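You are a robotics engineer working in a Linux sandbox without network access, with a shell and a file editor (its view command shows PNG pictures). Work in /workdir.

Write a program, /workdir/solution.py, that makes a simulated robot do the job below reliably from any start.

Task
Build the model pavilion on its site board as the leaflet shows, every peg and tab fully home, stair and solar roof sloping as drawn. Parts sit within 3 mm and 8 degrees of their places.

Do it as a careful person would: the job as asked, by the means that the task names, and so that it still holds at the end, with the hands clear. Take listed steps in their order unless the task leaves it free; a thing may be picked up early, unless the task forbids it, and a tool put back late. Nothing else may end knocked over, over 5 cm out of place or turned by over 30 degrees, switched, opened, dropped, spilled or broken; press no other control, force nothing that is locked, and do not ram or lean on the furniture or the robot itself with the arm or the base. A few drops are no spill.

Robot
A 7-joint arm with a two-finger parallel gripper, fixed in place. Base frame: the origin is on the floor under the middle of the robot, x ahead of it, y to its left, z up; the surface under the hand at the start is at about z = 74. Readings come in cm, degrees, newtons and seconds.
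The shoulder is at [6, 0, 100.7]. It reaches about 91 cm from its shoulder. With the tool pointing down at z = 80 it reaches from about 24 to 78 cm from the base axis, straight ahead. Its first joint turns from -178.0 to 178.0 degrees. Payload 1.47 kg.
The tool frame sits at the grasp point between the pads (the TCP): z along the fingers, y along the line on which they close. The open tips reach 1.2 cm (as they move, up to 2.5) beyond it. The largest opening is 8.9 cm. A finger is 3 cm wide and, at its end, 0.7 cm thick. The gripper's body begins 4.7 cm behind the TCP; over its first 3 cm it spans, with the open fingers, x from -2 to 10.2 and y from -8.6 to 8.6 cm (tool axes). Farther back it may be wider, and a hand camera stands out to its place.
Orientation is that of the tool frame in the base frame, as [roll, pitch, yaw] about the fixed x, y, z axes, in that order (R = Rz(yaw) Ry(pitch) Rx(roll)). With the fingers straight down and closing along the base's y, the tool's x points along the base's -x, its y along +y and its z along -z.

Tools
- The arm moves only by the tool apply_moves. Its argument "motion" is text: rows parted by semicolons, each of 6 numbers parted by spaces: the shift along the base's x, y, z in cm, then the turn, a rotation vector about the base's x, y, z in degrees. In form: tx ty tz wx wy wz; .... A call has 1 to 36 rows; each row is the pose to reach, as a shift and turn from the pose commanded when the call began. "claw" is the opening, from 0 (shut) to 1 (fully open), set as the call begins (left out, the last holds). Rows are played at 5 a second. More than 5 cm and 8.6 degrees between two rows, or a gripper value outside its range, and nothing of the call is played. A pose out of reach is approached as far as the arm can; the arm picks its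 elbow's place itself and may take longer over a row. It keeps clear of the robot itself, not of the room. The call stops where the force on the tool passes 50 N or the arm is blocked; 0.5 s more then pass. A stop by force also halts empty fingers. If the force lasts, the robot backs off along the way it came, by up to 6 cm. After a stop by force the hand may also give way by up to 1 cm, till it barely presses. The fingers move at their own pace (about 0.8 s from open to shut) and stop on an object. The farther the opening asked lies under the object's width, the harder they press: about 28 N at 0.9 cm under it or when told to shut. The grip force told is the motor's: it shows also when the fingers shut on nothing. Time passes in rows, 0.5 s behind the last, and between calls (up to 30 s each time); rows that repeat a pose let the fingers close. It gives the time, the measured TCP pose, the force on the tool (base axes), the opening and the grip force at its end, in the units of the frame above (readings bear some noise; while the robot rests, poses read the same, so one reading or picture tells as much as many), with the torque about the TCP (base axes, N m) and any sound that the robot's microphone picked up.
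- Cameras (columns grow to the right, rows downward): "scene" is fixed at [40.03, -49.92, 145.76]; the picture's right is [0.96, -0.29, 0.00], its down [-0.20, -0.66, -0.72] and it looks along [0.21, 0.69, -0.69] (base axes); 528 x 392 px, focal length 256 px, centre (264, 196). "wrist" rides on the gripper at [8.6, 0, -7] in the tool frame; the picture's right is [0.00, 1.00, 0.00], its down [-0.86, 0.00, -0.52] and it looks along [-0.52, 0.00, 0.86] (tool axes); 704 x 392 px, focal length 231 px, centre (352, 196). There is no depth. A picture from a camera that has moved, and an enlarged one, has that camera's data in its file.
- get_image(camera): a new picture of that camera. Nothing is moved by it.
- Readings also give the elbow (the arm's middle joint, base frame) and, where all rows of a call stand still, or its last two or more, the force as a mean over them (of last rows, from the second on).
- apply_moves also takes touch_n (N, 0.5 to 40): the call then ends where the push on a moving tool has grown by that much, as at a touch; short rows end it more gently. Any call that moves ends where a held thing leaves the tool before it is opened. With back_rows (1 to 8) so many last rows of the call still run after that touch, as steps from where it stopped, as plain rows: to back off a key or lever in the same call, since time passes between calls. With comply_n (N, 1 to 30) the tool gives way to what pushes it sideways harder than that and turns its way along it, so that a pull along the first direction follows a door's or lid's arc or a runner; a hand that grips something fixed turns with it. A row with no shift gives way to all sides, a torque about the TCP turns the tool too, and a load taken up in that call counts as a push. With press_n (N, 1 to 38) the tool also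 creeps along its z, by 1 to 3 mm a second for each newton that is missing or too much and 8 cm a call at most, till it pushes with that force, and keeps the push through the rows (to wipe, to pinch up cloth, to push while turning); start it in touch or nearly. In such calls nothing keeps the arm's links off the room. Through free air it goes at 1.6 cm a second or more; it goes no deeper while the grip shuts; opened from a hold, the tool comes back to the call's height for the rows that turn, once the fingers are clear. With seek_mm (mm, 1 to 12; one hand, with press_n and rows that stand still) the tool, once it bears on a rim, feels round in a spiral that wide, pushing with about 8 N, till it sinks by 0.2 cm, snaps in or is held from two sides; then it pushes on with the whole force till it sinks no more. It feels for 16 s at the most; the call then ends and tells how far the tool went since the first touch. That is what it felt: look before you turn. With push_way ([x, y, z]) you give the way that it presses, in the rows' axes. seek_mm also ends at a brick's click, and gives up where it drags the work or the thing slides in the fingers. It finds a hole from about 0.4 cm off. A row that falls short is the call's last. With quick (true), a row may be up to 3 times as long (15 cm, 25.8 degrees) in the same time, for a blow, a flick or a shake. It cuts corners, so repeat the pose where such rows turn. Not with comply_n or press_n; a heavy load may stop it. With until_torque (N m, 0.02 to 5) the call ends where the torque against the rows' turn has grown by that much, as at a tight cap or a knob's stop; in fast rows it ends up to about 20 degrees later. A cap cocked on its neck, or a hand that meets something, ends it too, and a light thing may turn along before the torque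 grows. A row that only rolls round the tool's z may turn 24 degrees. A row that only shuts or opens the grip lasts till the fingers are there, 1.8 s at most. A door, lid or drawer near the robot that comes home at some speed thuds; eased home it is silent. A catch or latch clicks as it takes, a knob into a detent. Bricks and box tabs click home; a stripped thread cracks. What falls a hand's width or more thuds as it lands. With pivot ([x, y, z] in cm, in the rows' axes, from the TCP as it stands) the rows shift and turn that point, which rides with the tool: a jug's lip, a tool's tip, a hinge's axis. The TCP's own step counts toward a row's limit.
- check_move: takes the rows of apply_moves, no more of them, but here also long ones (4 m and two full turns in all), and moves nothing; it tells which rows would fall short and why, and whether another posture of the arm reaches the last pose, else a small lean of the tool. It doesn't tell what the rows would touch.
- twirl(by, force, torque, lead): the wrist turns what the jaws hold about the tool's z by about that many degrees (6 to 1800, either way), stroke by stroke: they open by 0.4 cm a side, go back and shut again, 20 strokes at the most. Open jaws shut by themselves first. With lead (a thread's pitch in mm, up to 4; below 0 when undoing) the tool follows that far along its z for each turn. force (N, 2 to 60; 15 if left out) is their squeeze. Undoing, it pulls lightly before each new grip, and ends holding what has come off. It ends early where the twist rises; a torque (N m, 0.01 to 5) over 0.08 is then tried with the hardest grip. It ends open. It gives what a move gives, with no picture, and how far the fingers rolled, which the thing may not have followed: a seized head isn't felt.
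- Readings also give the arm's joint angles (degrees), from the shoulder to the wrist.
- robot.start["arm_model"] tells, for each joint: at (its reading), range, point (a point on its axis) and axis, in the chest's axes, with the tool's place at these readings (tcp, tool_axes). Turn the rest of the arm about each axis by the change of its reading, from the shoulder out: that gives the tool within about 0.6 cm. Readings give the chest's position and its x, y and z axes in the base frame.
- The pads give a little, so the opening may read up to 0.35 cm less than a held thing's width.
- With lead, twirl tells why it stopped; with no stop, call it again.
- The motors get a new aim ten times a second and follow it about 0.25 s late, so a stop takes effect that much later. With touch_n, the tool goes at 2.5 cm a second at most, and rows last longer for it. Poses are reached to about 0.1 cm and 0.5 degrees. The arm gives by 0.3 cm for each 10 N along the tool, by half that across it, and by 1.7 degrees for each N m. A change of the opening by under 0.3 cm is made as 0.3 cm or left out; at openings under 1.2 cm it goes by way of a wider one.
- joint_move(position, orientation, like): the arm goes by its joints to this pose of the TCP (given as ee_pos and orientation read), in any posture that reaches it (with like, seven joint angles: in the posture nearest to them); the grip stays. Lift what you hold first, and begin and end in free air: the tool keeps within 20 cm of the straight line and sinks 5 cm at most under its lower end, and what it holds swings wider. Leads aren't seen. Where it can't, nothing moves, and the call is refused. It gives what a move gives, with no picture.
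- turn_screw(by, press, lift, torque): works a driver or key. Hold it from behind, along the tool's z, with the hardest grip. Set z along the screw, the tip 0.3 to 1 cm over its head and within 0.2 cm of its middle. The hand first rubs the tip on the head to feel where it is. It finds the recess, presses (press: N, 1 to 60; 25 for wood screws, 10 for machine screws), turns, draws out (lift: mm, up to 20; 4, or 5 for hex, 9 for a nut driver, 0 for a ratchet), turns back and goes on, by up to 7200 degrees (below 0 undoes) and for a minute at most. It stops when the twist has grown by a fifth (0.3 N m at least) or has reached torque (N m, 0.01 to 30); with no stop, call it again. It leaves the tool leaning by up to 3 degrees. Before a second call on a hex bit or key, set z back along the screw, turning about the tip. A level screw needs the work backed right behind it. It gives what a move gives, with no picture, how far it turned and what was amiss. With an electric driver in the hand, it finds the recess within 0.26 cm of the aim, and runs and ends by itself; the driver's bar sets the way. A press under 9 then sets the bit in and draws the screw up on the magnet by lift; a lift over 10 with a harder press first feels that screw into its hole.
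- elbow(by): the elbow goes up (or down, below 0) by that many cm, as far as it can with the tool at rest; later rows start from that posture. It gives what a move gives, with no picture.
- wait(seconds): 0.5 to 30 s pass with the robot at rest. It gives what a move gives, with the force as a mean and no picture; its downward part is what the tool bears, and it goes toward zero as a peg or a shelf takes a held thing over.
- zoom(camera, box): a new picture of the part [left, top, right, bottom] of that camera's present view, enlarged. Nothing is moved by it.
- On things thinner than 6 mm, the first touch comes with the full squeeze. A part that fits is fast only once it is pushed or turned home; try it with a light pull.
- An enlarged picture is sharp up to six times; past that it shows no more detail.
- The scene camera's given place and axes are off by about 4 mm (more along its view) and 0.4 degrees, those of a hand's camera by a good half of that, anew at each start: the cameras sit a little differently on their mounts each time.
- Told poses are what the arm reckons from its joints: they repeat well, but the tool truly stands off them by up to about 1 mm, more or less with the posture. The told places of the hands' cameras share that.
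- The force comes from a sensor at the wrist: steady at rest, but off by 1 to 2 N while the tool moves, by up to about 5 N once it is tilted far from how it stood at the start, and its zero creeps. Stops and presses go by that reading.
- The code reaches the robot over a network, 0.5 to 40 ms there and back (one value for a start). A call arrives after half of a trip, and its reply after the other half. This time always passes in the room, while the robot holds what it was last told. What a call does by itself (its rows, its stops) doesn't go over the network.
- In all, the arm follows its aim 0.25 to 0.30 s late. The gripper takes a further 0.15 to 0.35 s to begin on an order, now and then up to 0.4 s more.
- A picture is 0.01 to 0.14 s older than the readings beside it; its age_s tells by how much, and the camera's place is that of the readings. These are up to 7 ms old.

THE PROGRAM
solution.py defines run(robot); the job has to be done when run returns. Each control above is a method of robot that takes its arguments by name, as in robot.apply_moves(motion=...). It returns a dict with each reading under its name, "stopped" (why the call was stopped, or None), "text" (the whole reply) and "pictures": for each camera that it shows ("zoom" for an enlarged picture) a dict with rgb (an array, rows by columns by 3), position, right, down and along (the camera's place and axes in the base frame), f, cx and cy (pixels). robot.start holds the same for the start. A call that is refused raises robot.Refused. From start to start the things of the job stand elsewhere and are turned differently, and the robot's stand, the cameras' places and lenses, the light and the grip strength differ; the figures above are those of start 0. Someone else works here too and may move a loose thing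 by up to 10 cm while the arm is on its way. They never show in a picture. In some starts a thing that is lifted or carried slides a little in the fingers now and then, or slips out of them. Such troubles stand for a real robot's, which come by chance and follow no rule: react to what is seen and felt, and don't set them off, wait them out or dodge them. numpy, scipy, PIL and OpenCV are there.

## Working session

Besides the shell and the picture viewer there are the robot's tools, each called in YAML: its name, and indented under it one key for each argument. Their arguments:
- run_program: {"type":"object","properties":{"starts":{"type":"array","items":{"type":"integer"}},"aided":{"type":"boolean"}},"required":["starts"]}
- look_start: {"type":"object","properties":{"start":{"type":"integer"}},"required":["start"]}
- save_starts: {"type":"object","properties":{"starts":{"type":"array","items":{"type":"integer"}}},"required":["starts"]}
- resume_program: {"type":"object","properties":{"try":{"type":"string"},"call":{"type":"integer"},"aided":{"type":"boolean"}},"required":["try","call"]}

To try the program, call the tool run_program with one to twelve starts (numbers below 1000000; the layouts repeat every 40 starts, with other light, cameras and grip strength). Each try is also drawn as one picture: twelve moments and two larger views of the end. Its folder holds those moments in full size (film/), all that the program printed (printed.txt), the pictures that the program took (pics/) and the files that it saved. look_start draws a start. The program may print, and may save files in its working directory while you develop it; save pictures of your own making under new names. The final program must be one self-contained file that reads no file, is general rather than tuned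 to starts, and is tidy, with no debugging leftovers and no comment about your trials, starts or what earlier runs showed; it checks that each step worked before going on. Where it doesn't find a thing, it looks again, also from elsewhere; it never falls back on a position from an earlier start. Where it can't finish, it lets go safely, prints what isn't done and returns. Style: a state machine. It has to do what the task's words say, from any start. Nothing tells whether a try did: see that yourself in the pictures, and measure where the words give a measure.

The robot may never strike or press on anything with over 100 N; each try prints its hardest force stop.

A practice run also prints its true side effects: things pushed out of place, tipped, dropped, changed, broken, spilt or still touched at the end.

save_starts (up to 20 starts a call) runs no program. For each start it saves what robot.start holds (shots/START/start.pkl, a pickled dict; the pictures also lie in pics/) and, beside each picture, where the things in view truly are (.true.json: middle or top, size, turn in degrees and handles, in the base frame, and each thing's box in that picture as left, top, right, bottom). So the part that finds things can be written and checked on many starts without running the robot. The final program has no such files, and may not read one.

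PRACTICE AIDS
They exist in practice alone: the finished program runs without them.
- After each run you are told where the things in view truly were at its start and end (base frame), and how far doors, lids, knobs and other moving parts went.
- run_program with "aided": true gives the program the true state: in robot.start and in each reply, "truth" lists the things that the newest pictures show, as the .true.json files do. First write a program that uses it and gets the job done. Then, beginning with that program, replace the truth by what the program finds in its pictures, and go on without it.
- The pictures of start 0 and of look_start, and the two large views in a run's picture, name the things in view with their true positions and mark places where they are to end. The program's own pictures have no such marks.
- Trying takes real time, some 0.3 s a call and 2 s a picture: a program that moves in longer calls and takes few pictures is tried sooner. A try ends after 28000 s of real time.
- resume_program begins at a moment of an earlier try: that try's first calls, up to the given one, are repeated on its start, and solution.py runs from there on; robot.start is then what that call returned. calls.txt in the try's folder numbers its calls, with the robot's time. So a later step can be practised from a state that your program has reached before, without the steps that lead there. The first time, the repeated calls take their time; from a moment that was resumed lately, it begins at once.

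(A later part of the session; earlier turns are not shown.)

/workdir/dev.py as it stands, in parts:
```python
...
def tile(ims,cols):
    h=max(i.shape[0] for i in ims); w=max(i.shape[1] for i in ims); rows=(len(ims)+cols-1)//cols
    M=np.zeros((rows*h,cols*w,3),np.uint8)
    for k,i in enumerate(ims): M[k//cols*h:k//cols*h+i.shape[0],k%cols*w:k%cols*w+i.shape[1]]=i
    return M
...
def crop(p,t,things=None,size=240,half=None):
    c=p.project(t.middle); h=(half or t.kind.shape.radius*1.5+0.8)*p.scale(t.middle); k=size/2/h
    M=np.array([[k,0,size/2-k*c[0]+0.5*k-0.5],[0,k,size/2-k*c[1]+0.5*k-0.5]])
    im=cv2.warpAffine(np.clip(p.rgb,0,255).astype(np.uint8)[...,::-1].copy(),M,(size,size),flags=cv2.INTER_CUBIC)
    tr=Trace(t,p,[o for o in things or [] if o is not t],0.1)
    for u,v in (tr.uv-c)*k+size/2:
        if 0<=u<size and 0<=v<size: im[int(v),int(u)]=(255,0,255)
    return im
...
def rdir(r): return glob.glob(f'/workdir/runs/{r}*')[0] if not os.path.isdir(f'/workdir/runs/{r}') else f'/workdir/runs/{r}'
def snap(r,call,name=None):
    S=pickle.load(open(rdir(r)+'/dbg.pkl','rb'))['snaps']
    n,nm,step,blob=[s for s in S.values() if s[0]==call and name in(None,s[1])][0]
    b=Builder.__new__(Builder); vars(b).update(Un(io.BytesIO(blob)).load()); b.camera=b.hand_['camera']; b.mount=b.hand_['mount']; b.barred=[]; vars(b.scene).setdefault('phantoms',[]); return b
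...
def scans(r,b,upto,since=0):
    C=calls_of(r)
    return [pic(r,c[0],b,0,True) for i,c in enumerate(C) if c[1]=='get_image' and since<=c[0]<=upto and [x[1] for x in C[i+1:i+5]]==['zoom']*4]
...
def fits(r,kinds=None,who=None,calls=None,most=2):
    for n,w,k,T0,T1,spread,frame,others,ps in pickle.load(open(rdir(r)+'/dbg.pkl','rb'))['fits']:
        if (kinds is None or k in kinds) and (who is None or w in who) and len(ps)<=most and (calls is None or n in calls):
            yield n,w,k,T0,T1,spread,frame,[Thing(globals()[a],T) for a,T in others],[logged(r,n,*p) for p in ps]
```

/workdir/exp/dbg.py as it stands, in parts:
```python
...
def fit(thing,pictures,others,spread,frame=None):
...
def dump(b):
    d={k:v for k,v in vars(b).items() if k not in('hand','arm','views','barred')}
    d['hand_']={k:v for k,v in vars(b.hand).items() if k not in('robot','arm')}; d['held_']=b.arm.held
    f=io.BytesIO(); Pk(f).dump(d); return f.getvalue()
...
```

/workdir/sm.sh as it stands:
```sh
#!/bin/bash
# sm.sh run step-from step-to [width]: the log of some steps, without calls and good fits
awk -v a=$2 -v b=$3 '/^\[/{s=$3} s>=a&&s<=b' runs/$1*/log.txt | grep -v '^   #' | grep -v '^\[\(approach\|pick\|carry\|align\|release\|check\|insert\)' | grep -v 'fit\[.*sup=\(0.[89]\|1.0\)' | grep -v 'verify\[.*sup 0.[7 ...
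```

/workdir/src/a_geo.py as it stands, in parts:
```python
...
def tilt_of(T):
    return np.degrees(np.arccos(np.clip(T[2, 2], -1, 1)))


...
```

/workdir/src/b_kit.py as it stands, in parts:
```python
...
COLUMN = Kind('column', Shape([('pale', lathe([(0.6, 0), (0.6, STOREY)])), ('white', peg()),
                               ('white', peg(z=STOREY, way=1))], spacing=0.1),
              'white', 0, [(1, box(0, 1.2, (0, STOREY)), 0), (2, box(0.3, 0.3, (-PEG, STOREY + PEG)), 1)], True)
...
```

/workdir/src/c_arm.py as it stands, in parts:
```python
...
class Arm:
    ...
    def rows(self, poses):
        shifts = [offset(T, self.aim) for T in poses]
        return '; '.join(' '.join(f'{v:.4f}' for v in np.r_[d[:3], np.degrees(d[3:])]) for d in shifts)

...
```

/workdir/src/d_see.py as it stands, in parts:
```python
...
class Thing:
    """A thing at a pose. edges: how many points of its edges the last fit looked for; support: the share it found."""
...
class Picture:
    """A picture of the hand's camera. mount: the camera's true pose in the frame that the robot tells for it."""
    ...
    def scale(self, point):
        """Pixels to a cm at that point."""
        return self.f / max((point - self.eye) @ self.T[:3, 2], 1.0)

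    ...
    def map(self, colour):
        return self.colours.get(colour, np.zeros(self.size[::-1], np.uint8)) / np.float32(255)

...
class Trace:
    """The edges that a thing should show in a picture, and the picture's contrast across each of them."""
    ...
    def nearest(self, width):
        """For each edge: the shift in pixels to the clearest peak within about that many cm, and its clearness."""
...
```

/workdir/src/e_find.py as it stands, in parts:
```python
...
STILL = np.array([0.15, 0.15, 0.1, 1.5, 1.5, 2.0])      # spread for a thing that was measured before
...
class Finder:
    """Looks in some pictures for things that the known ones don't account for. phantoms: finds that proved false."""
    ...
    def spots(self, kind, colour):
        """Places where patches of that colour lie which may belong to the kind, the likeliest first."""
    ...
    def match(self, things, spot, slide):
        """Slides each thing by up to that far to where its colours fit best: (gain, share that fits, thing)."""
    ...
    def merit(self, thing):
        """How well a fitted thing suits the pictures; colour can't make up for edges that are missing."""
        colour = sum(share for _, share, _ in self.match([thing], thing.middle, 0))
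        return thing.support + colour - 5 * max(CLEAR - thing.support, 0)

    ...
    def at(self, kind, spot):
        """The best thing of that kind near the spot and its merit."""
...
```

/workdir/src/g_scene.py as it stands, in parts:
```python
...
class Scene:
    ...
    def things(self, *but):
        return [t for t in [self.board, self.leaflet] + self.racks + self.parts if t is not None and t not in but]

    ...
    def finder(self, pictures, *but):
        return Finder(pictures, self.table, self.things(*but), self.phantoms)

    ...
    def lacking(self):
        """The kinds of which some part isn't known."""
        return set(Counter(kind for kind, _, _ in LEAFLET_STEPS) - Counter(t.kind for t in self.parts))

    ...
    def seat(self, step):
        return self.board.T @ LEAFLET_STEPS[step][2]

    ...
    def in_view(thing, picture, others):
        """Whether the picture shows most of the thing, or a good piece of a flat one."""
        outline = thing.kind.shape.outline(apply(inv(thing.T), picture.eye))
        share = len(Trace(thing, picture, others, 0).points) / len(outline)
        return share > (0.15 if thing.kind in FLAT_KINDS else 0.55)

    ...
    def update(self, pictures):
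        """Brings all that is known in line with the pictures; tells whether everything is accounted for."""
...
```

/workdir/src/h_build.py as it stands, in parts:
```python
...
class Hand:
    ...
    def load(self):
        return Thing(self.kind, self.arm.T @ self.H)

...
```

```bash
cd /workdir; ./sm.sh 027_start10 6 6 | head -80; grep -c . runs/027_start1?/log.txt; for r in runs/027_*; do tail -3 $r/printed.txt; done
```

```text
[lay_down] step 6 call 447 t=666 real=900
[choose] step 6 call 453 t=672 real=905
 grasp column G [-2.43 0. 4.63] z [0.71 0. -0.71] w 1.2 costs 2.39 3.09 2.23 play 1.3 1.3 lean 45>45 seat
 !! made drop [52.51, -12.5, 88.41]
[recover] step 6 call 470 t=698 real=936
[search] step 6 call 472 t=711 real=937
 find column: 1.20 [51.21 -16.74 76.46] yaw 92 tilt 90 sup 0.83 10.0s
[choose] step 6 call 493 t=726 real=971
[drag] step 6 call 493 t=726 real=984
[search] step 6 call 493 t=726 real=985
 fit[at] #514 column: d=[0. -0.01 0.02] r=[-0.39 -0.33 -0.11] sup=0.51 n=193 at [24.6 11.02 74.88] tilt 1.2
 fit[confirm] #514 column: d=[-0. 0. 0.02] r=[-0.26 -0.18 -0.01] sup=0.50 n=193 at [24.59 11.03 74.88] tilt 1.4
 find column: 1.16 [51.22 -16.75 76.44] yaw 92 tilt 90 sup 0.81 19.2s
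[choose] step 6 call 514 t=770 real=1038
[drag] step 6 call 514 t=770 real=1057
[search] step 6 call 514 t=770 real=1057
 fit[at] #535 column: d=[-0. 0. -0.] r=[0.02 -0.32 -0.02] sup=0.77 n=470 at [51.3 -18.95 76.44] tilt 90.2
 fit[confirm] #535 column: d=[0. 0. -0.] r=[0.01 -0.02 -0.01] sup=0.77 n=470 at [51.3 -18.95 76.44] tilt 90.2
 fit[at] #535 column: d=[0.17 0.29 -0.34] r=[0.44 -1.7 -0.46] sup=0.50 n=127 at [64.36 19.85 75.06] tilt 8.7
 fit[confirm] #535 column: d=[0.02 0.04 -0.03] r=[-0.12 -0.12 -0.04] sup=0.50 n=127 at [64.38 19.89 75.03] tilt 8.6
 fit[at] #535 column: d=[-0. 0. -0.] r=[0.02 -0.27 -0.02] sup=0.77 n=471 at [51.3 -18.95 76.44] tilt 90.2
 fit[confirm] #535 column: d=[-0. 0. -0.] r=[0.02 -0.02 -0.02] sup=0.77 n=470 at [51.3 -18.95 76.44] tilt 90.2
 find column: 0.55 [64.3 19.57 77.2] yaw -0 tilt 9 sup 0.50 44.3s
 !! refused joint_move it found no way there; nothing moved
 !! refused joint_move it found no way there; nothing moved
 fit[at] #578 column: d=[0. 0. -0.] r=[0.01 -0.06 0.03] sup=0.76 n=929 at [51.3 -18.93 76.54] tilt 90.5
 fit[confirm] #578 column: d=[-0. 0. 0.] r=[-0.01 -0.01 -0.01] sup=0.76 n=927 at [51.3 -18.93 76.54] tilt 90.5
 fit[at] #578 column: d=[-0. 0. 0.] r=[0.04 -2.62 0.04] sup=0.75 n=929 at [51.3 -18.93 76.53] tilt 90.5
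 fit[confirm] #578 column: d=[0. 0. -0.] r=[0. -0.13 -0.01] sup=0.76 n=930 at [51.3 -18.93 76.53] tilt 90.5
 fit[at] #578 column: d=[-0.03 0.05 -0.25] r=[-0.08 0.82 -4.17] sup=0.57 n=301 at [45.5 -10.62 75.72] tilt 89.6
 fit[confirm] #578 column: d=[-0.01 0.02 -0.05] r=[-0. -0.5 -0.46] sup=0.58 n=324 at [45.48 -10.6 75.67] tilt 89.1
 fit[at] #578 column: d=[0. 0. -0.] r=[-0.05 2.37 -0.04] sup=0.75 n=930 at [51.3 -18.93 76.53] tilt 90.5
 fit[confirm] #578 column: d=[0. 0. -0.] r=[-0. 0.12 -0.02] sup=0.75 n=930 at [51.3 -18.93 76.54] tilt 90.5
 fit[at] #578 column: d=[0. -0. -0.] r=[-0.06 2.33 -0.03] sup=0.75 n=929 at [51.3 -18.93 76.53] tilt 90.5
 fit[confirm] #578 column: d=[0. -0. -0.] r=[0.01 0.12 -0.01] sup=0.75 n=930 at [51.3 -18.93 76.54] tilt 90.5
 find column: 0.77 [47.68 -10.65 75.7] yaw -1 tilt 89 sup 0.58 37.7s
 fit[at] #592 column: d=[-0.07 0.53 -0.37] r=[1.06 1.91 4.62] sup=0.51 n=121 at [59.05 -42.12 75.25] tilt 100.8
 fit[confirm] #592 column: d=[-0.01 0.02 -0.02] r=[0.16 0.19 0.17] sup=0.48 n=116 at [59.04 -42.1 75.22] tilt 100.5
 find column: 1.15 [51.14 -16.91 76.6] yaw 92 tilt 90 sup 0.82 6.9s
[choose] step 6 call 592 t=902 real=1268
[drag] step 6 call 592 t=902 real=1279
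[search] step 6 call 592 t=902 real=1280
 fit[at] #613 column: d=[0. 0. -0.] r=[0.04 -1.68 -0.02] sup=0.78 n=471 at [51.28 -18.94 76.44] tilt 89.9
 fit[confirm] #613 column: d=[0. -0. -0.] r=[0.02 -0.14 -0.02] sup=0.78 n=473 at [51.28 -18.94 76.44] tilt 89.9
 fit[at] #613 column: d=[-0. -0.01 0.02] r=[0.14 0.27 -0.08] sup=0.51 n=194 at [24.62 10.93 74.94] tilt 0.6
 fit[confirm] #613 column: d=[-0.01 0.01 0.01] r=[0.06 0.2 -0.] sup=0.52 n=194 at [24.61 10.95 74.93] tilt 0.5
 fit[at] #613 column: d=[0.07 0.15 -0.06] r=[0.68 -0.9 0.4] sup=0.69 n=88 at [64.47 20.17 74.82] tilt 3.5
 fit[confirm] #613 column: d=[0.01 0.01 -0.01] r=[-0.02 -0.06 0.02] sup=0.71 n=87 at [64.48 20.18 74.81] tilt 3.5
 find column: 1.38 [64.42 20.06 77.01] yaw 1 tilt 3 sup 0.71 19.5s
[choose] step 6 call 613 t=943 real=1336
 grasp upper floor G [0. -2.5 4.9] z [0. 0. -1.] w 2.6 costs 1.43 0.01 0.00 play 1.3 1.3 lean 0>0 rest [59.4 38.78 74.04] [-0. -0. -1.]
 !! gone[<genexpr>] #617 column [64.42 20.06 77.01]
[search] step 6 call 617 t=978 real=1368
 !! gone[review] #638 roof [57.29 -40.37 75.03]
 !! gone[review] #638 column [64.42 20.06 77.01]
 find roof: 0.00 16.1s
 fit[at] #638 column: d=[-0. -0.02 -0.02] r=[-1.85 -0.9 2.82] sup=0.48 n=272 at [25.16 39.11 74.64] tilt 94.6
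 fit[confirm] #638 column: d=[-0.02 0.01 -0.] r=[-0.03 0.01 -0.08] sup=0.48 n=269 at [25.14 39.12 74.63] tilt 94.6
 fit[at] #638 column: d=[0.02 0.37 -1.24] r=[-0.32 -2.57 -1.85] sup=0.42 n=39 at [47.98 -16.18 75.25] tilt 88.1
 fit[confirm] #638 column: d=[-0.02 0.04 0.] r=[-0.03 0.32 -0.81] sup=0.51 n=163 at [47.94 -16.51 76.49] tilt 90.9
 find column: 0.15 [24.89 41.3 74.46] yaw 96 tilt 95 sup 0.48 21.6s
 !! gone[update] #638 roof [57.29 -40.37 75.03]
 !! gone[update] #638 column [64.42 20.06 77.01]
 !! short #639 row 4 (row 4: the arm is stretched; short by 2.0 cm and 0.0 degrees)
joints allow a turn [16.2, 52.6, 34.9, 21.1, -34.5, 112.1, -62.7]
 !! refused joint_move it found no way there; nothing moved
 !! refused joint_move it found no way there; nothing moved
 !! refused joint_move it found no way there; nothing moved
 !! short #675 row 1
chest position: [-0.0, -0.01, 100.7]
chest axes: [[1.0, 0.0, 0.0], [0.0, 1.0, 0.0], [-20.3, -63.9, -26.8, 142.5, -39.7, 74.7, 34.9]
 find roof: 1.74 [57.29 -40.43 75.03] yaw -172 tilt 0 sup 0.96 7.4s
 fit[at] #682 column: d=[0.08 -0.06 -0.26] r=[-0.36 1.4 4.59] sup=0.57 n=478 at [68.63 22.23 74.75] tilt 85.4
 fit[confirm] #682 column: d=[-0.01 -0. 0.01] r=[0.02 0.08 1.17] sup=0.60 n=466 at [68.62 22.22 74.76] tilt 85.3
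 find column: 1.24 [51.23 -16.72 76.53] yaw 93 tilt 90 sup 0.81 16.3s
[choose] step 6 call 682 t=1046 real=1519
[drag] step 6 call 682 t=1046 real=1539
[search] step 6 call 682 t=1046 real=1539
 find column: 1.19 [51.21 -16.73 76.42] yaw 93 tilt 90 sup 0.80 12.4s
[choose] step 6 call 703 t=1091 real=1589
runs/027_start10/log.txt:632
runs/027_start12/log.txt:1578
runs/027_start13/log.txt:1077
runs/027_start14/log.txt:1057
Not done, as there is no way to take the column: column, upper floor, yellow end wall, yellow end wall, window screen, window screen, roof, dome, solar roof, lantern, stair, pointed tree, round tree, round tree
built 6 real 1612 s 0:back 0:sear 0:reco 0:sear 2:hops5 4:reco 4:sear 5:reco 5:sear 6:lay_ 6:reco 6:sear 6:drag 6:sear 6:drag 6:sear 6:drag 6:sear 6:sear 6:drag 6:sear
TypeError: '>' not supported between instances of 'NoneType' and 'int'

built 20 real 2878 s 1:reco 1:sear 2:lay_ 2:reco 2:sear 2:lay_ 3:reco 3:sear 4:reco 4:sear 3:set_ 3:lay_ 3:set_ 3:lay_ 3:set_ 3:lay_ 3:sear 4:sear 4:sear 6:sear 6:sear 6:reco 6:sear 6:hops4 7:back 7:sear 7:reco 7:sear 8:reco 8:sear 11:reco 11:sear 12:reco 12:sear 15:reco 15:sear 15:drag 15:sear 16:reco 16:sear 16:lay_ 16:hops5 17:reco 17:sear
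TypeError: '>' not supported between instances of 'NoneType' and 'int'

built 20 real 2161 s 3:reco 3:sear 5:reco 5:sear 5:sear 6:sear 6:sear 6:sear 8:reco 8:sear 9:lay_ 10:sear 11:reco 11:sear 15:reco 15:sear 15:lay_ 17:reco 17:sear 18:reco 18:sear 19:sear
TypeError: '>' not supported between instances of 'NoneType' and 'int'

built 20 real 1982 s 0:reco 0:sear 0:lay_ 1:reco 1:sear 2:reco 2:sear 2:hops3 3:reco 3:sear 4:reco 4:sear 5:lay_ 6:lay_ 6:reco 6:sear 6:back 6:sear 10:reco 10:sear 11:lay_ 11:drag 11:sear 11:lay_ 19:reco 19:sear
```

```bash
cd /workdir; ./sm.sh 027_start13 0 20 | head -150
```

```text
[survey] step 0 call 0 t=0 real=0
 find site board: 0.00 0.5s
 find site board: 1.66 [43.73 26.63 74.83] yaw -45 tilt 0 sup 0.94 0.6s
[calibrate] step 0 call 57 t=31 real=42
 mount [-0.13 0.24 -0.17] [0.1 0.15 0.01] board [42.91 29.43 75.82] -45.246519352837886
[take_stock] step 0 call 92 t=56 real=71
 find rack of walls and columns: 1.51 [17.32 43.56 77.01] yaw -45 tilt 0 sup 0.78 16.0s
 find rack of screens and end walls: 1.33 [58.08 2.29 76.95] yaw -43 tilt 0 sup 0.83 12.3s
 find upper floor: 1.42 [30.34 55.48 76.53] yaw 132 tilt 0 sup 0.86 9.2s
 find roof: 1.71 [84.86 25.57 74.93] yaw 33 tilt 0 sup 0.92 8.7s
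 find dome: 1.72 [71.65 -14.27 75.57] yaw -3 tilt 2 sup 0.93 3.1s
 fit[at] #92 stair: d=[0. 0. -0.] r=[0. 0. 0.01] sup=0.78 n=2718 at [35.98 13.21 74.55] tilt 0.2
 fit[confirm] #92 stair: d=[-0. -0. 0.] r=[0. 0. -0.] sup=0.77 n=2718 at [35.98 13.21 74.55] tilt 0.2
 find stair: 1.18 [35.98 13.2 76.77] yaw -12 tilt 0 sup 0.77 15.4s
 find round tree: 1.61 [38.59 45.67 76.82] yaw -3 tilt 0 sup 0.91 3.7s
 find round tree: 1.67 [8.74 37.6 76.83] yaw -1 tilt 0 sup 0.87 13.1s
 find pointed tree: 1.57 [25.9 47.95 77.54] yaw -5 tilt 0 sup 0.90 3.6s
 fit[at] #92 solar roof: d=[0. 0. -0.01] r=[0.28 -0.05 0.01] sup=0.77 n=2207 at [55.28 -8.59 74.62] tilt 10.3
 fit[confirm] #92 solar roof: d=[0. 0. -0.01] r=[0.28 -0.04 0.01] sup=0.77 n=2207 at [55.28 -8.59 74.62] tilt 10.3
 find solar roof: 1.15 [55.2 -8.66 75.18] yaw -174 tilt 10 sup 0.77 26.7s
 fit[at] #92 lift core: d=[-0. -0. -0.] r=[-0.04 0.02 0.03] sup=0.72 n=3355 at [23.82 32.55 75.34] tilt 90.3
 fit[confirm] #92 lift core: d=[-0. -0. -0.] r=[-0.04 0.01 0.03] sup=0.72 n=3355 at [23.82 32.55 75.34] tilt 90.3
 find lift core: 1.28 [25.13 31.15 75.33] yaw -47 tilt 90 sup 0.72 39.1s
 find lantern: 1.47 [63.4 29.16 75.23] yaw 0 tilt 1 sup 0.84 2.1s
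[choose] step 0 call 92 t=56 real=246
 grasp lift core G [1.98 0. 3.52] z [-0.71 0. -0.71] w 2.6 costs 0.85 3.29 2.32 play 1.3 1.3 lean 45>45 seat
 fit[measure_load] #109 lift core: d=[0.16 0.02 -0.15] r=[-0.39 -0.53 -0.08] sup=0.71 n=396 at [42.81 29.56 77.17] tilt 0.6
 == seated lift core [-0.11 0.13 0.04] [0.24 -0.03 0.07] in tool [0.09 0.01 -0.15] calls 8 -> release
 fit[check] #121 lift core: d=[-0.05 0.02 0.01] r=[-0.31 -0.35 0.21] sup=0.78 n=621 at [42.85 29.44 75.82] tilt 0.4
[choose] step 0 call 121 t=131 real=295
 grasp orange wall G [0. 0. 4.12] z [0. 0. -1.] w 4.8 costs 0.60 0.71 0.00 play 0.9 1.3 lean 0>0 seat
 == seated orange wall [-0.06 -0.09 0.03] [0.37 0.08 0.3] in tool [-0.11 0.02 -0.04] calls 5 -> release
[choose] step 1 call 143 t=168 real=332
 grasp orange wall G [0. 0. 4.12] z [0. 0. -1.] w 4.8 costs 0.60 0.03 0.00 play 1.3 1.3 lean 0>0 seat
 verify[<genexpr>] #147 column sup 0.69 off [0.04 0.46]
 == seated orange wall [0.03 0.02 -0.03] [-0.1 0.22 -0.32] in tool [0.04 0.01 0.03] calls 2 -> release
[choose] step 2 call 162 t=196 real=360
 grasp column G [0. 0. -0.02] z [-0. 0. 1.] w 1.2 costs 0.61 0.00 0.00 play 1.3 1.3 lean 0>0 seat
 !! made drop [36.41, 39.76, 85.62]
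[recover] step 3 call 174 t=210 real=377
[search] step 3 call 176 t=220 real=378
 verify[review] #197 rack of screens and end walls sup 0.82 off [0.31 0.39]
 fit[at] #197 column: d=[-0. 0. 0.] r=[0.01 0.01 -0.07] sup=0.75 n=393 at [36.35 39.79 74.58] tilt 0.5
 fit[confirm] #197 column: d=[0. -0. -0.] r=[-0.01 -0.01 0.03] sup=0.75 n=393 at [36.35 39.79 74.58] tilt 0.5
 fit[at] #197 column: d=[0. 0. -0.] r=[0.04 -0.03 0.58] sup=0.75 n=393 at [36.35 39.79 74.58] tilt 0.5
 fit[confirm] #197 column: d=[-0. -0. 0.] r=[-0. -0. 0.06] sup=0.75 n=393 at [36.35 39.79 74.58] tilt 0.5
 find column: 1.19 [36.35 39.8 76.78] yaw 1 tilt 0 sup 0.75 9.5s
[choose] step 3 call 197 t=233 real=412
 grasp column G [0. 0. -0.02] z [-0. 0. 1.] w 1.2 costs 0.61 0.00 0.00 play 1.3 1.3 lean 0>0 seat
 fit[measure_load] #210 column: d=[-0.01 -0.08 0.02] r=[0.33 0.76 0.09] sup=0.79 n=249 at [41.16 36.8 81.55] tilt 179.2
 == seated column [0.02 0.07 0.07] [-0.12 -0.06 0.] in tool [0.06 -0.04 -0.07] calls 2 -> release
 fit[check] #216 column: d=[-0. -0.02 0.01] r=[-0.28 -0.42 0.15] sup=0.70 n=303 at [41.25 36.73 75.82] tilt 0.4
[choose] step 3 call 216 t=277 real=442
 grasp column G [0. 0. -0.02] z [-0. 0. 1.] w 1.2 costs 0.61 0.00 0.29 play 1.3 1.3 lean 0>0 seat
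 verify[<genexpr>] #220 column sup 0.67 off [0.02 0.39]
 fit[measure_load] #229 column: d=[-0.13 -0.07 0.05] r=[0.12 0.61 0.02] sup=0.70 n=250 at [50.17 27.82 81.43] tilt 179.4
 fit[measure_load] #229 column: d=[-0.15 -0.08 0.07] r=[0.19 0.73 0.3] sup=0.70 n=250 at [50.15 27.84 81.4] tilt 179.3
 == seated column [0.01 0.01 -0.02] [-0.18 -0.19 0.] in tool [0. -0.02 0.02] calls 2 -> release
[choose] step 4 call 235 t=307 real=469
 grasp column G [0.5 0. -0.02] z [-0. 0. 1.] w 1.2 costs 0.79 0.00 0.12 play 1.3 1.3 lean 0>0 seat
 !! made drop [18.82, 34.88, 82.45]
[recover] step 5 call 247 t=323 real=482
[search] step 5 call 249 t=330 real=484
 fit[at] #270 column: d=[0. 0. 0.] r=[0. -0. 0.24] sup=0.74 n=391 at [18.69 34.39 75.1] tilt 0.2
 fit[confirm] #270 column: d=[0. 0. 0.] r=[0. -0. 0.02] sup=0.74 n=391 at [18.69 34.39 75.1] tilt 0.2
 find column: 1.33 [18.68 34.39 77.3] yaw 0 tilt 0 sup 0.74 11.5s
[choose] step 5 call 270 t=343 real=518
 grasp column G [0.5 0. 4.43] z [0. 0. -1.] w 1.2 costs 0.79 0.00 0.12 play 1.3 1.3 lean 1>0 seat
 fit[confirm] #274 column: d=[0.02 0.01 0.01] r=[-0.09 0.34 -0.] sup=0.74 n=298 at [36.38 39.78 74.65] tilt 0.7
[search] step 5 call 274 t=367 real=532
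 verify[review] #295 rack of screens and end walls sup 0.88 off [0.3 0.16]
 fit[at] #295 column: d=[0. 0. -0.] r=[-0. 0. 1.39] sup=0.73 n=393 at [36.35 39.77 74.58] tilt 0.5
 fit[confirm] #295 column: d=[0. 0. -0.] r=[-0. -0.01 0.08] sup=0.73 n=393 at [36.35 39.77 74.58] tilt 0.5
 fit[at] #295 column: d=[0. 0. -0.] r=[0.01 -0.02 1.37] sup=0.73 n=393 at [36.35 39.77 74.58] tilt 0.5
 fit[confirm] #295 column: d=[0. 0. 0.] r=[0. -0. 0.09] sup=0.73 n=393 at [36.35 39.77 74.58] tilt 0.5
 fit[at] #295 column: d=[-0. -0. -0.] r=[-0. 0.03 1.56] sup=0.73 n=393 at [36.35 39.77 74.59] tilt 0.5
 fit[confirm] #295 column: d=[0. 0. -0.] r=[0.01 -0.01 -0.08] sup=0.72 n=391 at [36.35 39.77 74.58] tilt 0.5
 find column: 0.00 20.4s
 fit[at] #338 column: d=[0. -0. 0.] r=[0.01 -0.01 -3.17] sup=0.77 n=987 at [36.35 39.77 74.62] tilt 0.2
 fit[confirm] #338 column: d=[-0. 0. -0.] r=[-0.02 0.01 0.1] sup=0.77 n=979 at [36.35 39.77 74.62] tilt 0.2
 fit[at] #338 column: d=[0. 0. 0.] r=[0.03 -0.03 -1.28] sup=0.78 n=989 at [36.36 39.78 74.62] tilt 0.2
 fit[confirm] #338 column: d=[-0. 0. -0.] r=[-0.02 0.02 -0.11] sup=0.78 n=982 at [36.35 39.78 74.62] tilt 0.2
 find column: 0.00 43.2s
 find column: 1.29 [35.97 40.33 76.49] yaw 7 tilt 1 sup 0.86 7.0s
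[choose] step 5 call 352 t=467 real=716
 grasp column G [0.5 0. -0.02] z [-0. 0. 1.] w 1.2 costs 0.79 0.00 0.12 play 1.3 1.3 lean 0>0 seat
 fit[measure_load] #365 column: d=[-0.05 0.03 0.01] r=[-0.44 0.2 -0.07] sup=0.76 n=209 at [35.6 31.1 81.59] tilt 179.7
 == seated column [0.04 0.03 0.02] [-0.17 -0.04 -0.] in tool [0.02 0.05 -0.02] calls 2 -> release
 fit[check] #371 column: d=[0.05 0.01 0.05] r=[-0.22 -0.34 0.11] sup=0.78 n=300 at [35.61 31.14 75.84] tilt 0.4
[choose] step 5 call 371 t=508 real=750
 grasp column G [0. 0. -0.02] z [-0. 0. 1.] w 1.2 costs 0.61 0.10 0.00 play 1.3 1.3 lean 1>0 seat
 fit[confirm] #375 column: d=[0.14 0.07 -0.03] r=[1.56 1.55 -0.03] sup=0.34 n=295 at [36.07 40.42 74.27] tilt 3.3
[search] step 6 call 375 t=514 real=755
 verify[review] #396 rack of screens and end walls sup 0.86 off [0.26 0.15]
 fit[at] #396 column: d=[-0. 0. -0.] r=[0. 0. -0.78] sup=0.76 n=391 at [36.35 39.78 74.62] tilt 0.5
 fit[confirm] #396 column: d=[-0. 0. -0.] r=[0. 0. -0.04] sup=0.77 n=391 at [36.35 39.78 74.62] tilt 0.5
 fit[at] #396 column: d=[-0.01 0.03 0.03] r=[0.24 0.03 -0.02] sup=0.48 n=153 at [48.64 23.57 76.48] tilt 92.6
 fit[confirm] #396 column: d=[-0. 0. 0.] r=[0.03 0.02 0.01] sup=0.47 n=153 at [48.64 23.57 76.48] tilt 92.6
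 fit[at] #396 column: d=[-0. -0. 0.] r=[-0.01 0.02 -1.4] sup=0.77 n=395 at [36.35 39.78 74.63] tilt 0.5
 fit[confirm] #396 column: d=[0. -0. 0.] r=[-0. -0.02 -0.08] sup=0.76 n=391 at [36.35 39.78 74.63] tilt 0.5
 find column: 0.00 24.5s
 fit[at] #439 column: d=[0. -0. -0.] r=[0. -0.03 -2.39] sup=0.77 n=982 at [36.35 39.78 74.58] tilt 0.6
 fit[confirm] #439 column: d=[0. 0. -0.] r=[0.01 -0.01 0.14] sup=0.77 n=978 at [36.35 39.78 74.58] tilt 0.6
 find column: 0.00 28.9s
 fit[at] #453 column: d=[-0.01 -0.03 -0.02] r=[0.97 0.7 -0.01] sup=0.51 n=12 at [104.83 -1.4 74.6] tilt 1.8
 fit[confirm] #453 column: d=[-0.03 -0.05 -0.02] r=[0.02 0.25 0.] sup=0.55 n=11 at [104.82 -1.42 74.6] tilt 0.7
 find column: 1.34 [35.98 40.32 76.47] yaw -3 tilt 1 sup 0.88 5.6s
[choose] step 6 call 453 t=615 real=931
 grasp column G [-0. 0. -0.02] z [0. 0. 1.] w 1.2 costs 0.61 0.17 0.00 play 1.3 1.3 lean 1>0 seat
 fit[confirm] #457 column: d=[0.31 -0.24 -0.03] r=[-0.72 1.01 -0.06] sup=0.45 n=296 at [36.27 40.09 74.24] tilt 1.7
[search] step 6 call 457 t=630 real=939
 fit[at] #478 column: d=[0. 0. -0.] r=[0.01 -0. 0.01] sup=0.79 n=390 at [36.34 39.77 74.54] tilt 0.4
 fit[confirm] #478 column: d=[0. 0. 0.] r=[0. -0. 0.] sup=0.79 n=390 at [36.34 39.77 74.54] tilt 0.4
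 fit[at] #478 column: d=[-0. 0. 0.] r=[0.01 0.01 0.88] sup=0.79 n=392 at [36.34 39.77 74.54] tilt 0.5
 fit[confirm] #478 column: d=[-0. 0. -0.] r=[-0. 0. -0.08] sup=0.78 n=391 at [36.34 39.77 74.54] tilt 0.5
 find column: 1.28 [36.34 39.79 76.74] yaw -1 tilt 0 sup 0.79 16.6s
[choose] step 6 call 478 t=645 real=980
 grasp column G [-0. 0. -0.02] z [0. 0. 1.] w 1.2 costs 0.61 0.00 0.00 play 1.3 1.3 lean 0>0 seat
 fit[confirm] #482 column: d=[0.03 -0.02 0.03] r=[-0.25 -0.15 -0.02] sup=0.75 n=296 at [36.38 39.75 74.57] tilt 0.7
 verify[<genexpr>] #482 round tree sup 0.69 off [0.06 1.42]
[search] step 6 call 482 t=672 real=994
 verify[review] #503 rack of screens and end walls sup 0.85 off [0.31 0.18]
 fit[at] #503 column: d=[-0. -0. 0.] r=[-0. 0.02 0.4] sup=0.69 n=394 at [36.36 39.79 74.6] tilt 0.3
 fit[confirm] #503 column: d=[-0. -0. -0.] r=[-0.02 0.02 0.05] sup=0.69 n=394 at [36.36 39.79 74.6] tilt 0.3
 fit[at] #503 column: d=[0. 0. -0.] r=[0.09 -0.08 -0.42] sup=0.69 n=392 at [36.36 39.79 74.6] tilt 0.3
 fit[confirm] #503 column: d=[0. 0.01 -0.] r=[0.1 -0.08 0.06] sup=0.68 n=390 at [36.36 39.79 74.6] tilt 0.3
 fit[at] #503 column: d=[-0. 0. 0.] r=[0.01 -0.01 -0.7] sup=0.69 n=394 at [36.36 39.79 74.6] tilt 0.3
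 fit[confirm] #503 column: d=[0. 0. 0.] r=[0.01 -0.01 0.02] sup=0.69 n=394 at [36.36 39.79 74.6] tilt 0.3
 find column: 0.00 34.8s
 fit[at] #546 column: d=[0. -0. -0.] r=[-0.05 -0.01 -0.23] sup=0.78 n=982 at [36.32 39.78 74.6] tilt 0.6
 fit[confirm] #546 column: d=[0. -0. 0.] r=[-0. -0.02 -0.16] sup=0.78 n=985 at [36.32 39.79 74.6] tilt 0.6
 fit[at] #546 column: d=[0. 0. 0.] r=[0.01 -0.04 -1.8] sup=0.78 n=984 at [36.32 39.79 74.6] tilt 0.6
 fit[confirm] #546 column: d=[0. 0. 0.] r=[0.02 -0.02 -0.16] sup=0.78 n=984 at [36.32 39.79 74.6] tilt 0.6
 find column: 0.00 41.5s
 verify[review_built] #560 column sup 0.66 off [0.02 0.1]
 fit[at] #560 column: d=[0.04 -0.06 -0.01] r=[-0.66 -0.5 0.93] sup=0.79 n=173 at [36.14 40.01 74.53] tilt 1.1
 fit[confirm] #560 column: d=[0.01 -0.01 0.] r=[-0.05 -0.04 0.06] sup=0.79 n=172 at [36.15 40. 74.53] tilt 1.1
 find column: 1.20 [36.18 39.98 76.73] yaw -7 tilt 1 sup 0.79 4.7s
[choose] step 6 call 560 t=772 real=1192
 grasp column G [0. 0. -0.02] z [-0. 0. 1.] w 1.2 costs 0.61 0.01 0.00 play 1.3 1.3 lean 1>0 seat
 fit[confirm] #564 column: d=[0.21 -0.24 0.03] r=[-1.16 -0.9 0.23] sup=0.78 n=292 at [36.36 39.76 74.56] tilt 0.6
 fit[measure_load] #573 column: d=[-0.06 -0.01 -0.03] r=[-0.75 1.02 0.01] sup=0.79 n=210 at [44.45 22.05 81.64] tilt 178.8
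 == seated column [0.04 -0.03 -0.02] [0.13 0.06 -0.] in tool [0.02 0.05 0.02] calls 2 -> release
 fit[check] #579 column: d=[-0.01 -0.01 -0.01] r=[-0.33 -0.14 -0.04] sup=0.72 n=299 at [44.54 22.03 75.83] tilt 0.4
[choose] step 6 call 579 t=808 real=1220
 grasp upper floor G [0. 0. 4.9] z [0. 0. -1.] w 2.6 costs 0.51 0.02 0.00 play 1.3 1.3 lean 0>0 seat
 == seated upper floor [0.08 0.04 0.01] [-0.06 0.04 0.17] in tool [0.08 0.03 -0.01] calls 2 -> release
[choose] step 7 call 598 t=836 real=1245
 grasp yellow end wall G [-0. 0. 0.34] z [0. 0. 1.] w 5.6 costs 0.60 0.39 0.27 play 1.3 1.3 lean 0>0 seat
 !! made drop [51.96, 16.91, 86.06]
```

```bash
cd /workdir; cat > tmp/y1.py <<'E'
from dev import *
r=sys.argv[1]; ims=[]
for n,w,k,T0,T1,spread,frame,others,P in fits(r,calls=[int(a) for a in sys.argv[2:]],who=['confirm']):
    S=pickle.load(open(rdir(r)+'/dbg.pkl','rb'))['snaps']; c=[s[0] for s in S.values() if s[0]<=n][-1]; b=snap(r,c)
    kind=globals()[k]; F=Finder(P,b.scene.table,others); t=fit(Thing(kind,T0),P,others,spread)
    print(n,k,t.support,F.merit(t),F.match([t],t.middle,0)[0][:2])
    p=P[-1]; ims.append(crop(p,t,others,330))
    for m in (p.map('white'),p.map('pale'),F.open[p]):
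        q=Picture.__new__(Picture); vars(q).update(vars(p)); q.rgb=np.dstack([m*255]*3).astype(np.uint8); ims.append(crop(q,t,others,330))
cv2.imwrite('tmp/a.png',tile(ims,4))
E
python3 tmp/y1.py 027_start13 274 375 482
```

```text
274 COLUMN 0.7407944219298183 0.7899666147417842 (20.357288360595703, 0.04917219281196594)
375 COLUMN 0.3366105545797729 -1.4891790573365786 (-162.71926879882812, -0.40884238481521606)
482 COLUMN 0.7524500733972871 0.7729883233816707 (8.338529586791992, 0.020538249984383583)
```

View /workdir/tmp/a.png

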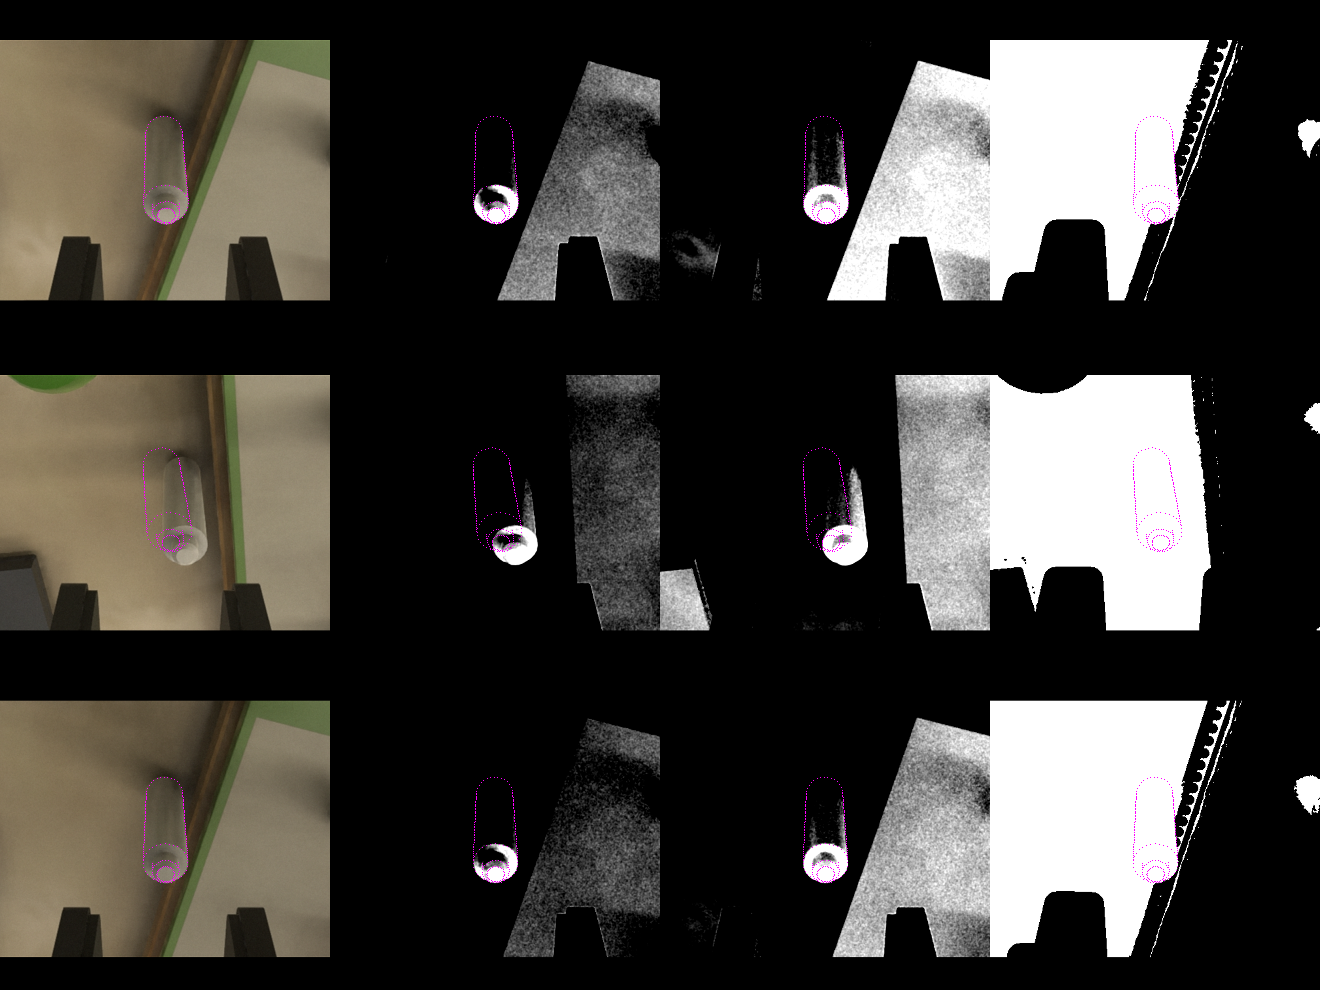

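```bash
cd /workdir; cp -r src old/src_027; cat > tmp/y2.py <<'E'
# features of true and false finds, from logged searches
from dev import *
def feats(t,P,F):
    tr=[x for x in (Trace(t,p,F.known,0.12) for p in P) if len(x.points)>8]
    if not tr: return None
    f=[x.nearest(0.04) for x in tr]
    ok=np.concatenate([np.minimum(2*c,1)*(np.abs(s)<1.5*x.tolerance+0.02*x.scale) for x,(s,c) in zip(tr,f)])
    w=np.concatenate([x.weight for x in tr]); u=np.concatenate([x.trust for x in tr]); cr=np.concatenate([x.crease for x in tr])
    k=np.where(cr,0.3+0.7*ok,1)
    m=F.match([t],t.middle,0)
    return dict(sup=t.support,w=np.average(ok,weights=w),u=np.average(ok,weights=u),uk=np.average(ok,weights=u*k),edges=t.edges,col=m[0][1] if m else 0,views=len(tr),tilt=tilt_of(t.T),mid=t.middle)
out=[]
for r in sys.argv[2:]:
    S=list(pickle.load(open(rdir(r)+'/dbg.pkl','rb'))['snaps'].values())
    for i,s in enumerate(S[:-1]):
        if s[1]!='search' or S[i+1][1]!='choose' or S[i+1][0]-s[0]>23: continue
        try:
            b=snap(r,S[i+1][0],'choose'); sc=b.scene; P=scans(r,b,S[i+1][0],s[0])
        except Exception as e: print('skip',r,s[0],e); continue
        if sc.lacking() or not P: continue
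        t0=time.time(); rows=[]
        for t in sc.parts:
            if t.kind is COLUMN and (t in sc.loose or len(sc.built)<8):
                others=sc.things(t); Q=[p for p in P if p.scale(t.middle)>7]
                if not any(sc.in_view(t,p,others) for p in Q): continue
                F=Finder(Q,sc.table,others); g=fit(t,Q,others,STILL); rows.append(('true',g,feats(g,Q,F)))
                for p in Q:
                    if sc.in_view(t,p,others):
                        g=fit(t,[p],others,STILL); rows.append(('true1',g,feats(g,[p],Finder([p],sc.table,others))))
        F=sc.finder(P)
        for step in range(3,7):
            if step not in sc.built and all(np.linalg.norm(t.middle-sc.seat(step)[:3,3])>4 for t in sc.loose):
                t=Thing(COLUMN,sc.seat(step))
                if any(sc.in_view(t,p,sc.things()) for p in P):
                    g=fit(t,P,sc.things(),STILL); rows.append(('empty',g,feats(g,P,F)))
        for spot in F.spots(COLUMN,'white')[:3]+F.spots(COLUMN,'pale')[:2]:
            g,m=F.at(COLUMN,spot)
            if g is not None and g.edges: rows.append(('false',g,feats(g,P,F)))
        out+=[(r,s[0],S[i+1][0],l,g.T,f) for l,g,f in rows if f]
        print(r,s[0],len(rows),'%.0fs'%(time.time()-t0),flush=True)
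        pickle.dump(out,open(f'tmp/y2_{sys.argv[1]}.pkl','wb'))
E
(timeout 1500 python3 tmp/y2.py a 027_start12 027_start10 026_start11 025_start3 > tmp/y2a.log 2>&1 &) ; (timeout 1500 python3 tmp/y2.py b 027_start13 027_start14 026_start12 026_start14 025_start9 > tmp/y2b.log 2>&1 &); sleep 570; cat tmp/y2a.log tmp/y2b.log
```

```text
027_start12 120 20 9s
027_start12 203 17 9s
027_start12 280 22 18s
027_start12 334 19 20s
027_start12 430 10 9s
027_start12 481 8 15s
027_start12 790 8 7s
027_start12 826 20 13s
027_start12 899 7 7s
027_start12 935 15 9s
027_start12 989 3 13s
027_start12 1085 5 11s
027_start12 1140 2 7s
027_start12 1232 3 7s
027_start12 1260 4 11s
027_start12 1325 4 12s
027_start12 1425 4 10s
027_start10 99 12 8s
027_start10 138 13 12s
027_start10 389 16 7s
027_start10 472 22 16s
027_start10 493 20 13s
027_start10 592 16 14s
027_start10 682 21 18s
026_start11 155 19 11s
026_start11 241 22 13s
026_start11 328 23 16s
026_start11 458 2 3s
026_start11 516 3 6s
026_start11 614 2 14s
026_start11 668 3 4s
026_start11 722 2 7s
026_start11 809 4 8s
026_start11 891 4 8s
026_start11 1061 5 14s
026_start11 1151 2 3s
027_start13 176 20 10s
027_start13 249 19 11s
027_start13 457 18 16s
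027_start13 612 4 11s
027_start13 705 5 6s
027_start13 759 4 7s
027_start13 877 5 11s
027_start13 987 5 12s
027_start13 1022 1 6s
027_start13 1092 3 10s
027_start14 99 15 9s
027_start14 186 15 8s
027_start14 221 21 17s
027_start14 289 19 10s
027_start14 343 23 15s
027_start14 471 10 12s
027_start14 514 7 9s
027_start14 635 5 8s
027_start14 705 4 10s
027_start14 937 2 6s
026_start12 89 21 6s
026_start12 166 20 10s
026_start12 397 24 15s
026_start12 538 17 12s
026_start12 612 21 13s
026_start12 673 16 13s
026_start12 727 3 10s
026_start12 824 3 7s
026_start12 902 4 11s
026_start12 950 3 12s
026_start12 1058 3 12s
026_start12 1601 3 11s
026_start12 1815 5 12s
026_start14 99 15 9s
026_start14 156 15 8s
026_start14 254 8 15s
026_start14 333 21 15s
026_start14 387 23 14s
026_start14 465 17 10s
026_start14 587 5 10s
```

```bash
cd /workdir; sleep 45; cat > tmp/y3.py <<'E'
import pickle,numpy as np
np.set_printoptions(suppress=True,precision=2,linewidth=200)
D=pickle.load(open('tmp/y2_a.pkl','rb'))+pickle.load(open('tmp/y2_b.pkl','rb'))
for l in ('true','true1','empty','false'):
    R=[d[5] for d in D if d[3]==l]; print(l,len(R))
    for k in ('sup','w','u','uk','col','edges'):
        print('   ',k,np.percentile([f[k] for f in R],[0,1,3,10,50,90,97,99,100]))
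print('low true'); 
for d in sorted([d for d in D if d[3]=='true'],key=lambda d:d[5]['uk'])[:12]: f=d[5]; print(d[:3],f['mid'],'%.2f %.2f %.2f col %.2f n %.0f v %d tilt %.0f'%(f['sup'],f['u'],f['uk'],f['col'],f['edges'],f['views'],f['tilt']))
print('high false')
for d in sorted([d for d in D if d[3] in('false','empty')],key=lambda d:-d[5]['uk'])[:16]: f=d[5]; print(d[:4],f['mid'],'%.2f %.2f %.2f col %.2f n %.0f v %d tilt %.0f'%(f['sup'],f['u'],f['uk'],f['col'],f['edges'],f['views'],f['tilt']))
E
python3 tmp/y3.py
```

```text
true 142
    sup [0.52 0.64 0.68 0.73 0.84 0.91 0.94 0.95 0.96]
    w [0.52 0.74 0.76 0.78 0.86 0.92 0.95 0.97 0.97]
    u [0.52 0.72 0.73 0.76 0.84 0.9  0.94 0.96 0.97]
    uk [0.69 0.78 0.8  0.82 0.89 0.95 0.97 0.98 0.98]
    col [0.02 0.08 0.14 0.28 0.54 0.71 0.78 0.82 0.84]
    edges [ 95.11 125.56 140.73 171.83 356.61 490.59 519.39 534.77 546.73]
true1 303
    sup [0.52 0.67 0.68 0.75 0.85 0.91 0.94 0.96 0.97]
    w [0.52 0.68 0.71 0.77 0.88 0.93 0.96 0.97 0.98]
    u [0.52 0.65 0.68 0.75 0.86 0.92 0.95 0.97 0.98]
    uk [0.69 0.72 0.75 0.8  0.9  0.95 0.97 0.98 0.98]
    col [-0.03  0.02  0.07  0.22  0.55  0.74  0.79  0.86  0.98]
    edges [ 61.82  92.62 102.   124.19 155.58 181.32 187.86 189.02 192.27]
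empty 106
    sup [0.04 0.04 0.05 0.07 0.11 0.23 0.27 0.56 0.61]
    w [0.04 0.04 0.05 0.08 0.13 0.26 0.31 0.61 0.65]
    u [0.05 0.05 0.06 0.09 0.14 0.24 0.33 0.66 0.66]
    uk [0.07 0.07 0.08 0.12 0.19 0.32 0.4  0.72 0.73]
    col [-0.48 -0.21 -0.09 -0.03 -0.    0.    0.    0.09  0.35]
    edges [158.37 158.52 164.72 171.99 376.58 442.16 462.67 483.99 487.11]
false 283
    sup [0.03 0.1  0.12 0.18 0.33 0.44 0.61 0.8  0.88]
    w [0.04 0.11 0.14 0.2  0.35 0.49 0.68 0.85 0.91]
    u [0.03 0.12 0.14 0.18 0.32 0.49 0.67 0.84 0.87]
    uk [0.03 0.13 0.16 0.21 0.36 0.55 0.73 0.87 0.9 ]
    col [-0.17 -0.03  0.02  0.09  0.3   0.54  0.66  0.75  0.82]
    edges [ 57.15 117.84 127.18 163.45 333.86 472.34 528.79 543.91 552.74]
low true
('027_start12', 280, 301) [ 46.12 -48.99  74.67] 0.52 0.52 0.69 col 0.15 n 95 v 1 tilt 89
('026_start12', 397, 418) [49.38 13.28 76.87] 0.64 0.72 0.77 col 0.50 n 385 v 3 tilt 1
('027_start10', 472, 493) [52.48 -6.15 78.07] 0.71 0.74 0.79 col 0.45 n 400 v 3 tilt 0
('027_start10', 682, 703) [52.47 -6.12 78.  ] 0.76 0.77 0.80 col 0.42 n 327 v 3 tilt 0
('027_start12', 826, 847) [53.78 -6.73 77.97] 0.69 0.73 0.80 col 0.19 n 382 v 3 tilt 0
('027_start12', 826, 847) [52.2   5.93 78.13] 0.71 0.76 0.81 col 0.41 n 383 v 3 tilt 0
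('027_start14', 221, 242) [11.78 41.3  77.25] 0.73 0.73 0.81 col 0.55 n 415 v 3 tilt 0
('027_start12', 120, 141) [33.37 15.54 77.27] 0.74 0.74 0.82 col 0.54 n 466 v 3 tilt 0
('027_start12', 280, 301) [33.35 20.54 77.3 ] 0.75 0.75 0.82 col 0.60 n 476 v 3 tilt 0
('027_start12', 334, 355) [49.18 13.2  76.91] 0.76 0.80 0.82 col 0.73 n 180 v 2 tilt 0
('027_start13', 249, 270) [18.68 34.39 77.3 ] 0.74 0.74 0.82 col 0.59 n 391 v 3 tilt 0
('027_start12', 120, 141) [33.34 20.54 77.27] 0.70 0.74 0.82 col 0.44 n 481 v 3 tilt 0
high false
('027_start12', 430, 451, 'false') [37.87 47.28 76.86] 0.80 0.85 0.90 col 0.50 n 386 v 3 tilt 0
('027_start12', 430, 451, 'false') [37.87 47.28 76.86] 0.80 0.85 0.89 col 0.51 n 385 v 3 tilt 0
('027_start13', 705, 726, 'false') [40.76 32.57 81.42] 0.88 0.87 0.87 col 0.48 n 57 v 1 tilt 92
('027_start12', 481, 502, 'false') [50.13 49.12 76.85] 0.79 0.83 0.87 col 0.44 n 388 v 3 tilt 0
('027_start12', 481, 502, 'false') [50.13 49.12 76.85] 0.79 0.84 0.87 col 0.44 n 388 v 3 tilt 0
('027_start10', 592, 613, 'false') [ 51.21 -16.74  76.45] 0.78 0.79 0.84 col 0.35 n 473 v 3 tilt 90
('027_start12', 481, 502, 'false') [37.84 47.26 76.79] 0.71 0.80 0.83 col 0.31 n 452 v 3 tilt 0
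('027_start12', 280, 301, 'false') [49.23 13.19 76.91] 0.58 0.68 0.74 col 0.53 n 390 v 3 tilt 1
('027_start12', 280, 301, 'false') [49.24 13.19 76.92] 0.58 0.67 0.74 col 0.53 n 392 v 3 tilt 0
('027_start12', 481, 502, 'empty') [44.29  4.89 78.13] 0.57 0.66 0.73 col -0.03 n 168 v 1 tilt 1
('027_start12', 334, 355, 'false') [52.25  5.93 78.12] 0.61 0.67 0.72 col 0.35 n 400 v 3 tilt 0
('027_start12', 334, 355, 'false') [52.25  5.93 78.12] 0.61 0.67 0.72 col 0.35 n 400 v 3 tilt 0
('027_start12', 334, 355, 'empty') [52.25  5.93 78.12] 0.61 0.66 0.72 col 0.35 n 401 v 3 tilt 0
('026_start14', 587, 608, 'false') [41.28 31.74 81.6 ] 0.60 0.61 0.67 col -0.01 n 297 v 3 tilt 93
('027_start12', 430, 451, 'empty') [44.    4.72 78.04] 0.49 0.62 0.66 col -0.48 n 165 v 1 tilt 1
('027_start12', 826, 847, 'false') [ 52.7  -26.1   75.98] 0.51 0.57 0.64 col 0.43 n 188 v 2 tilt 60
```

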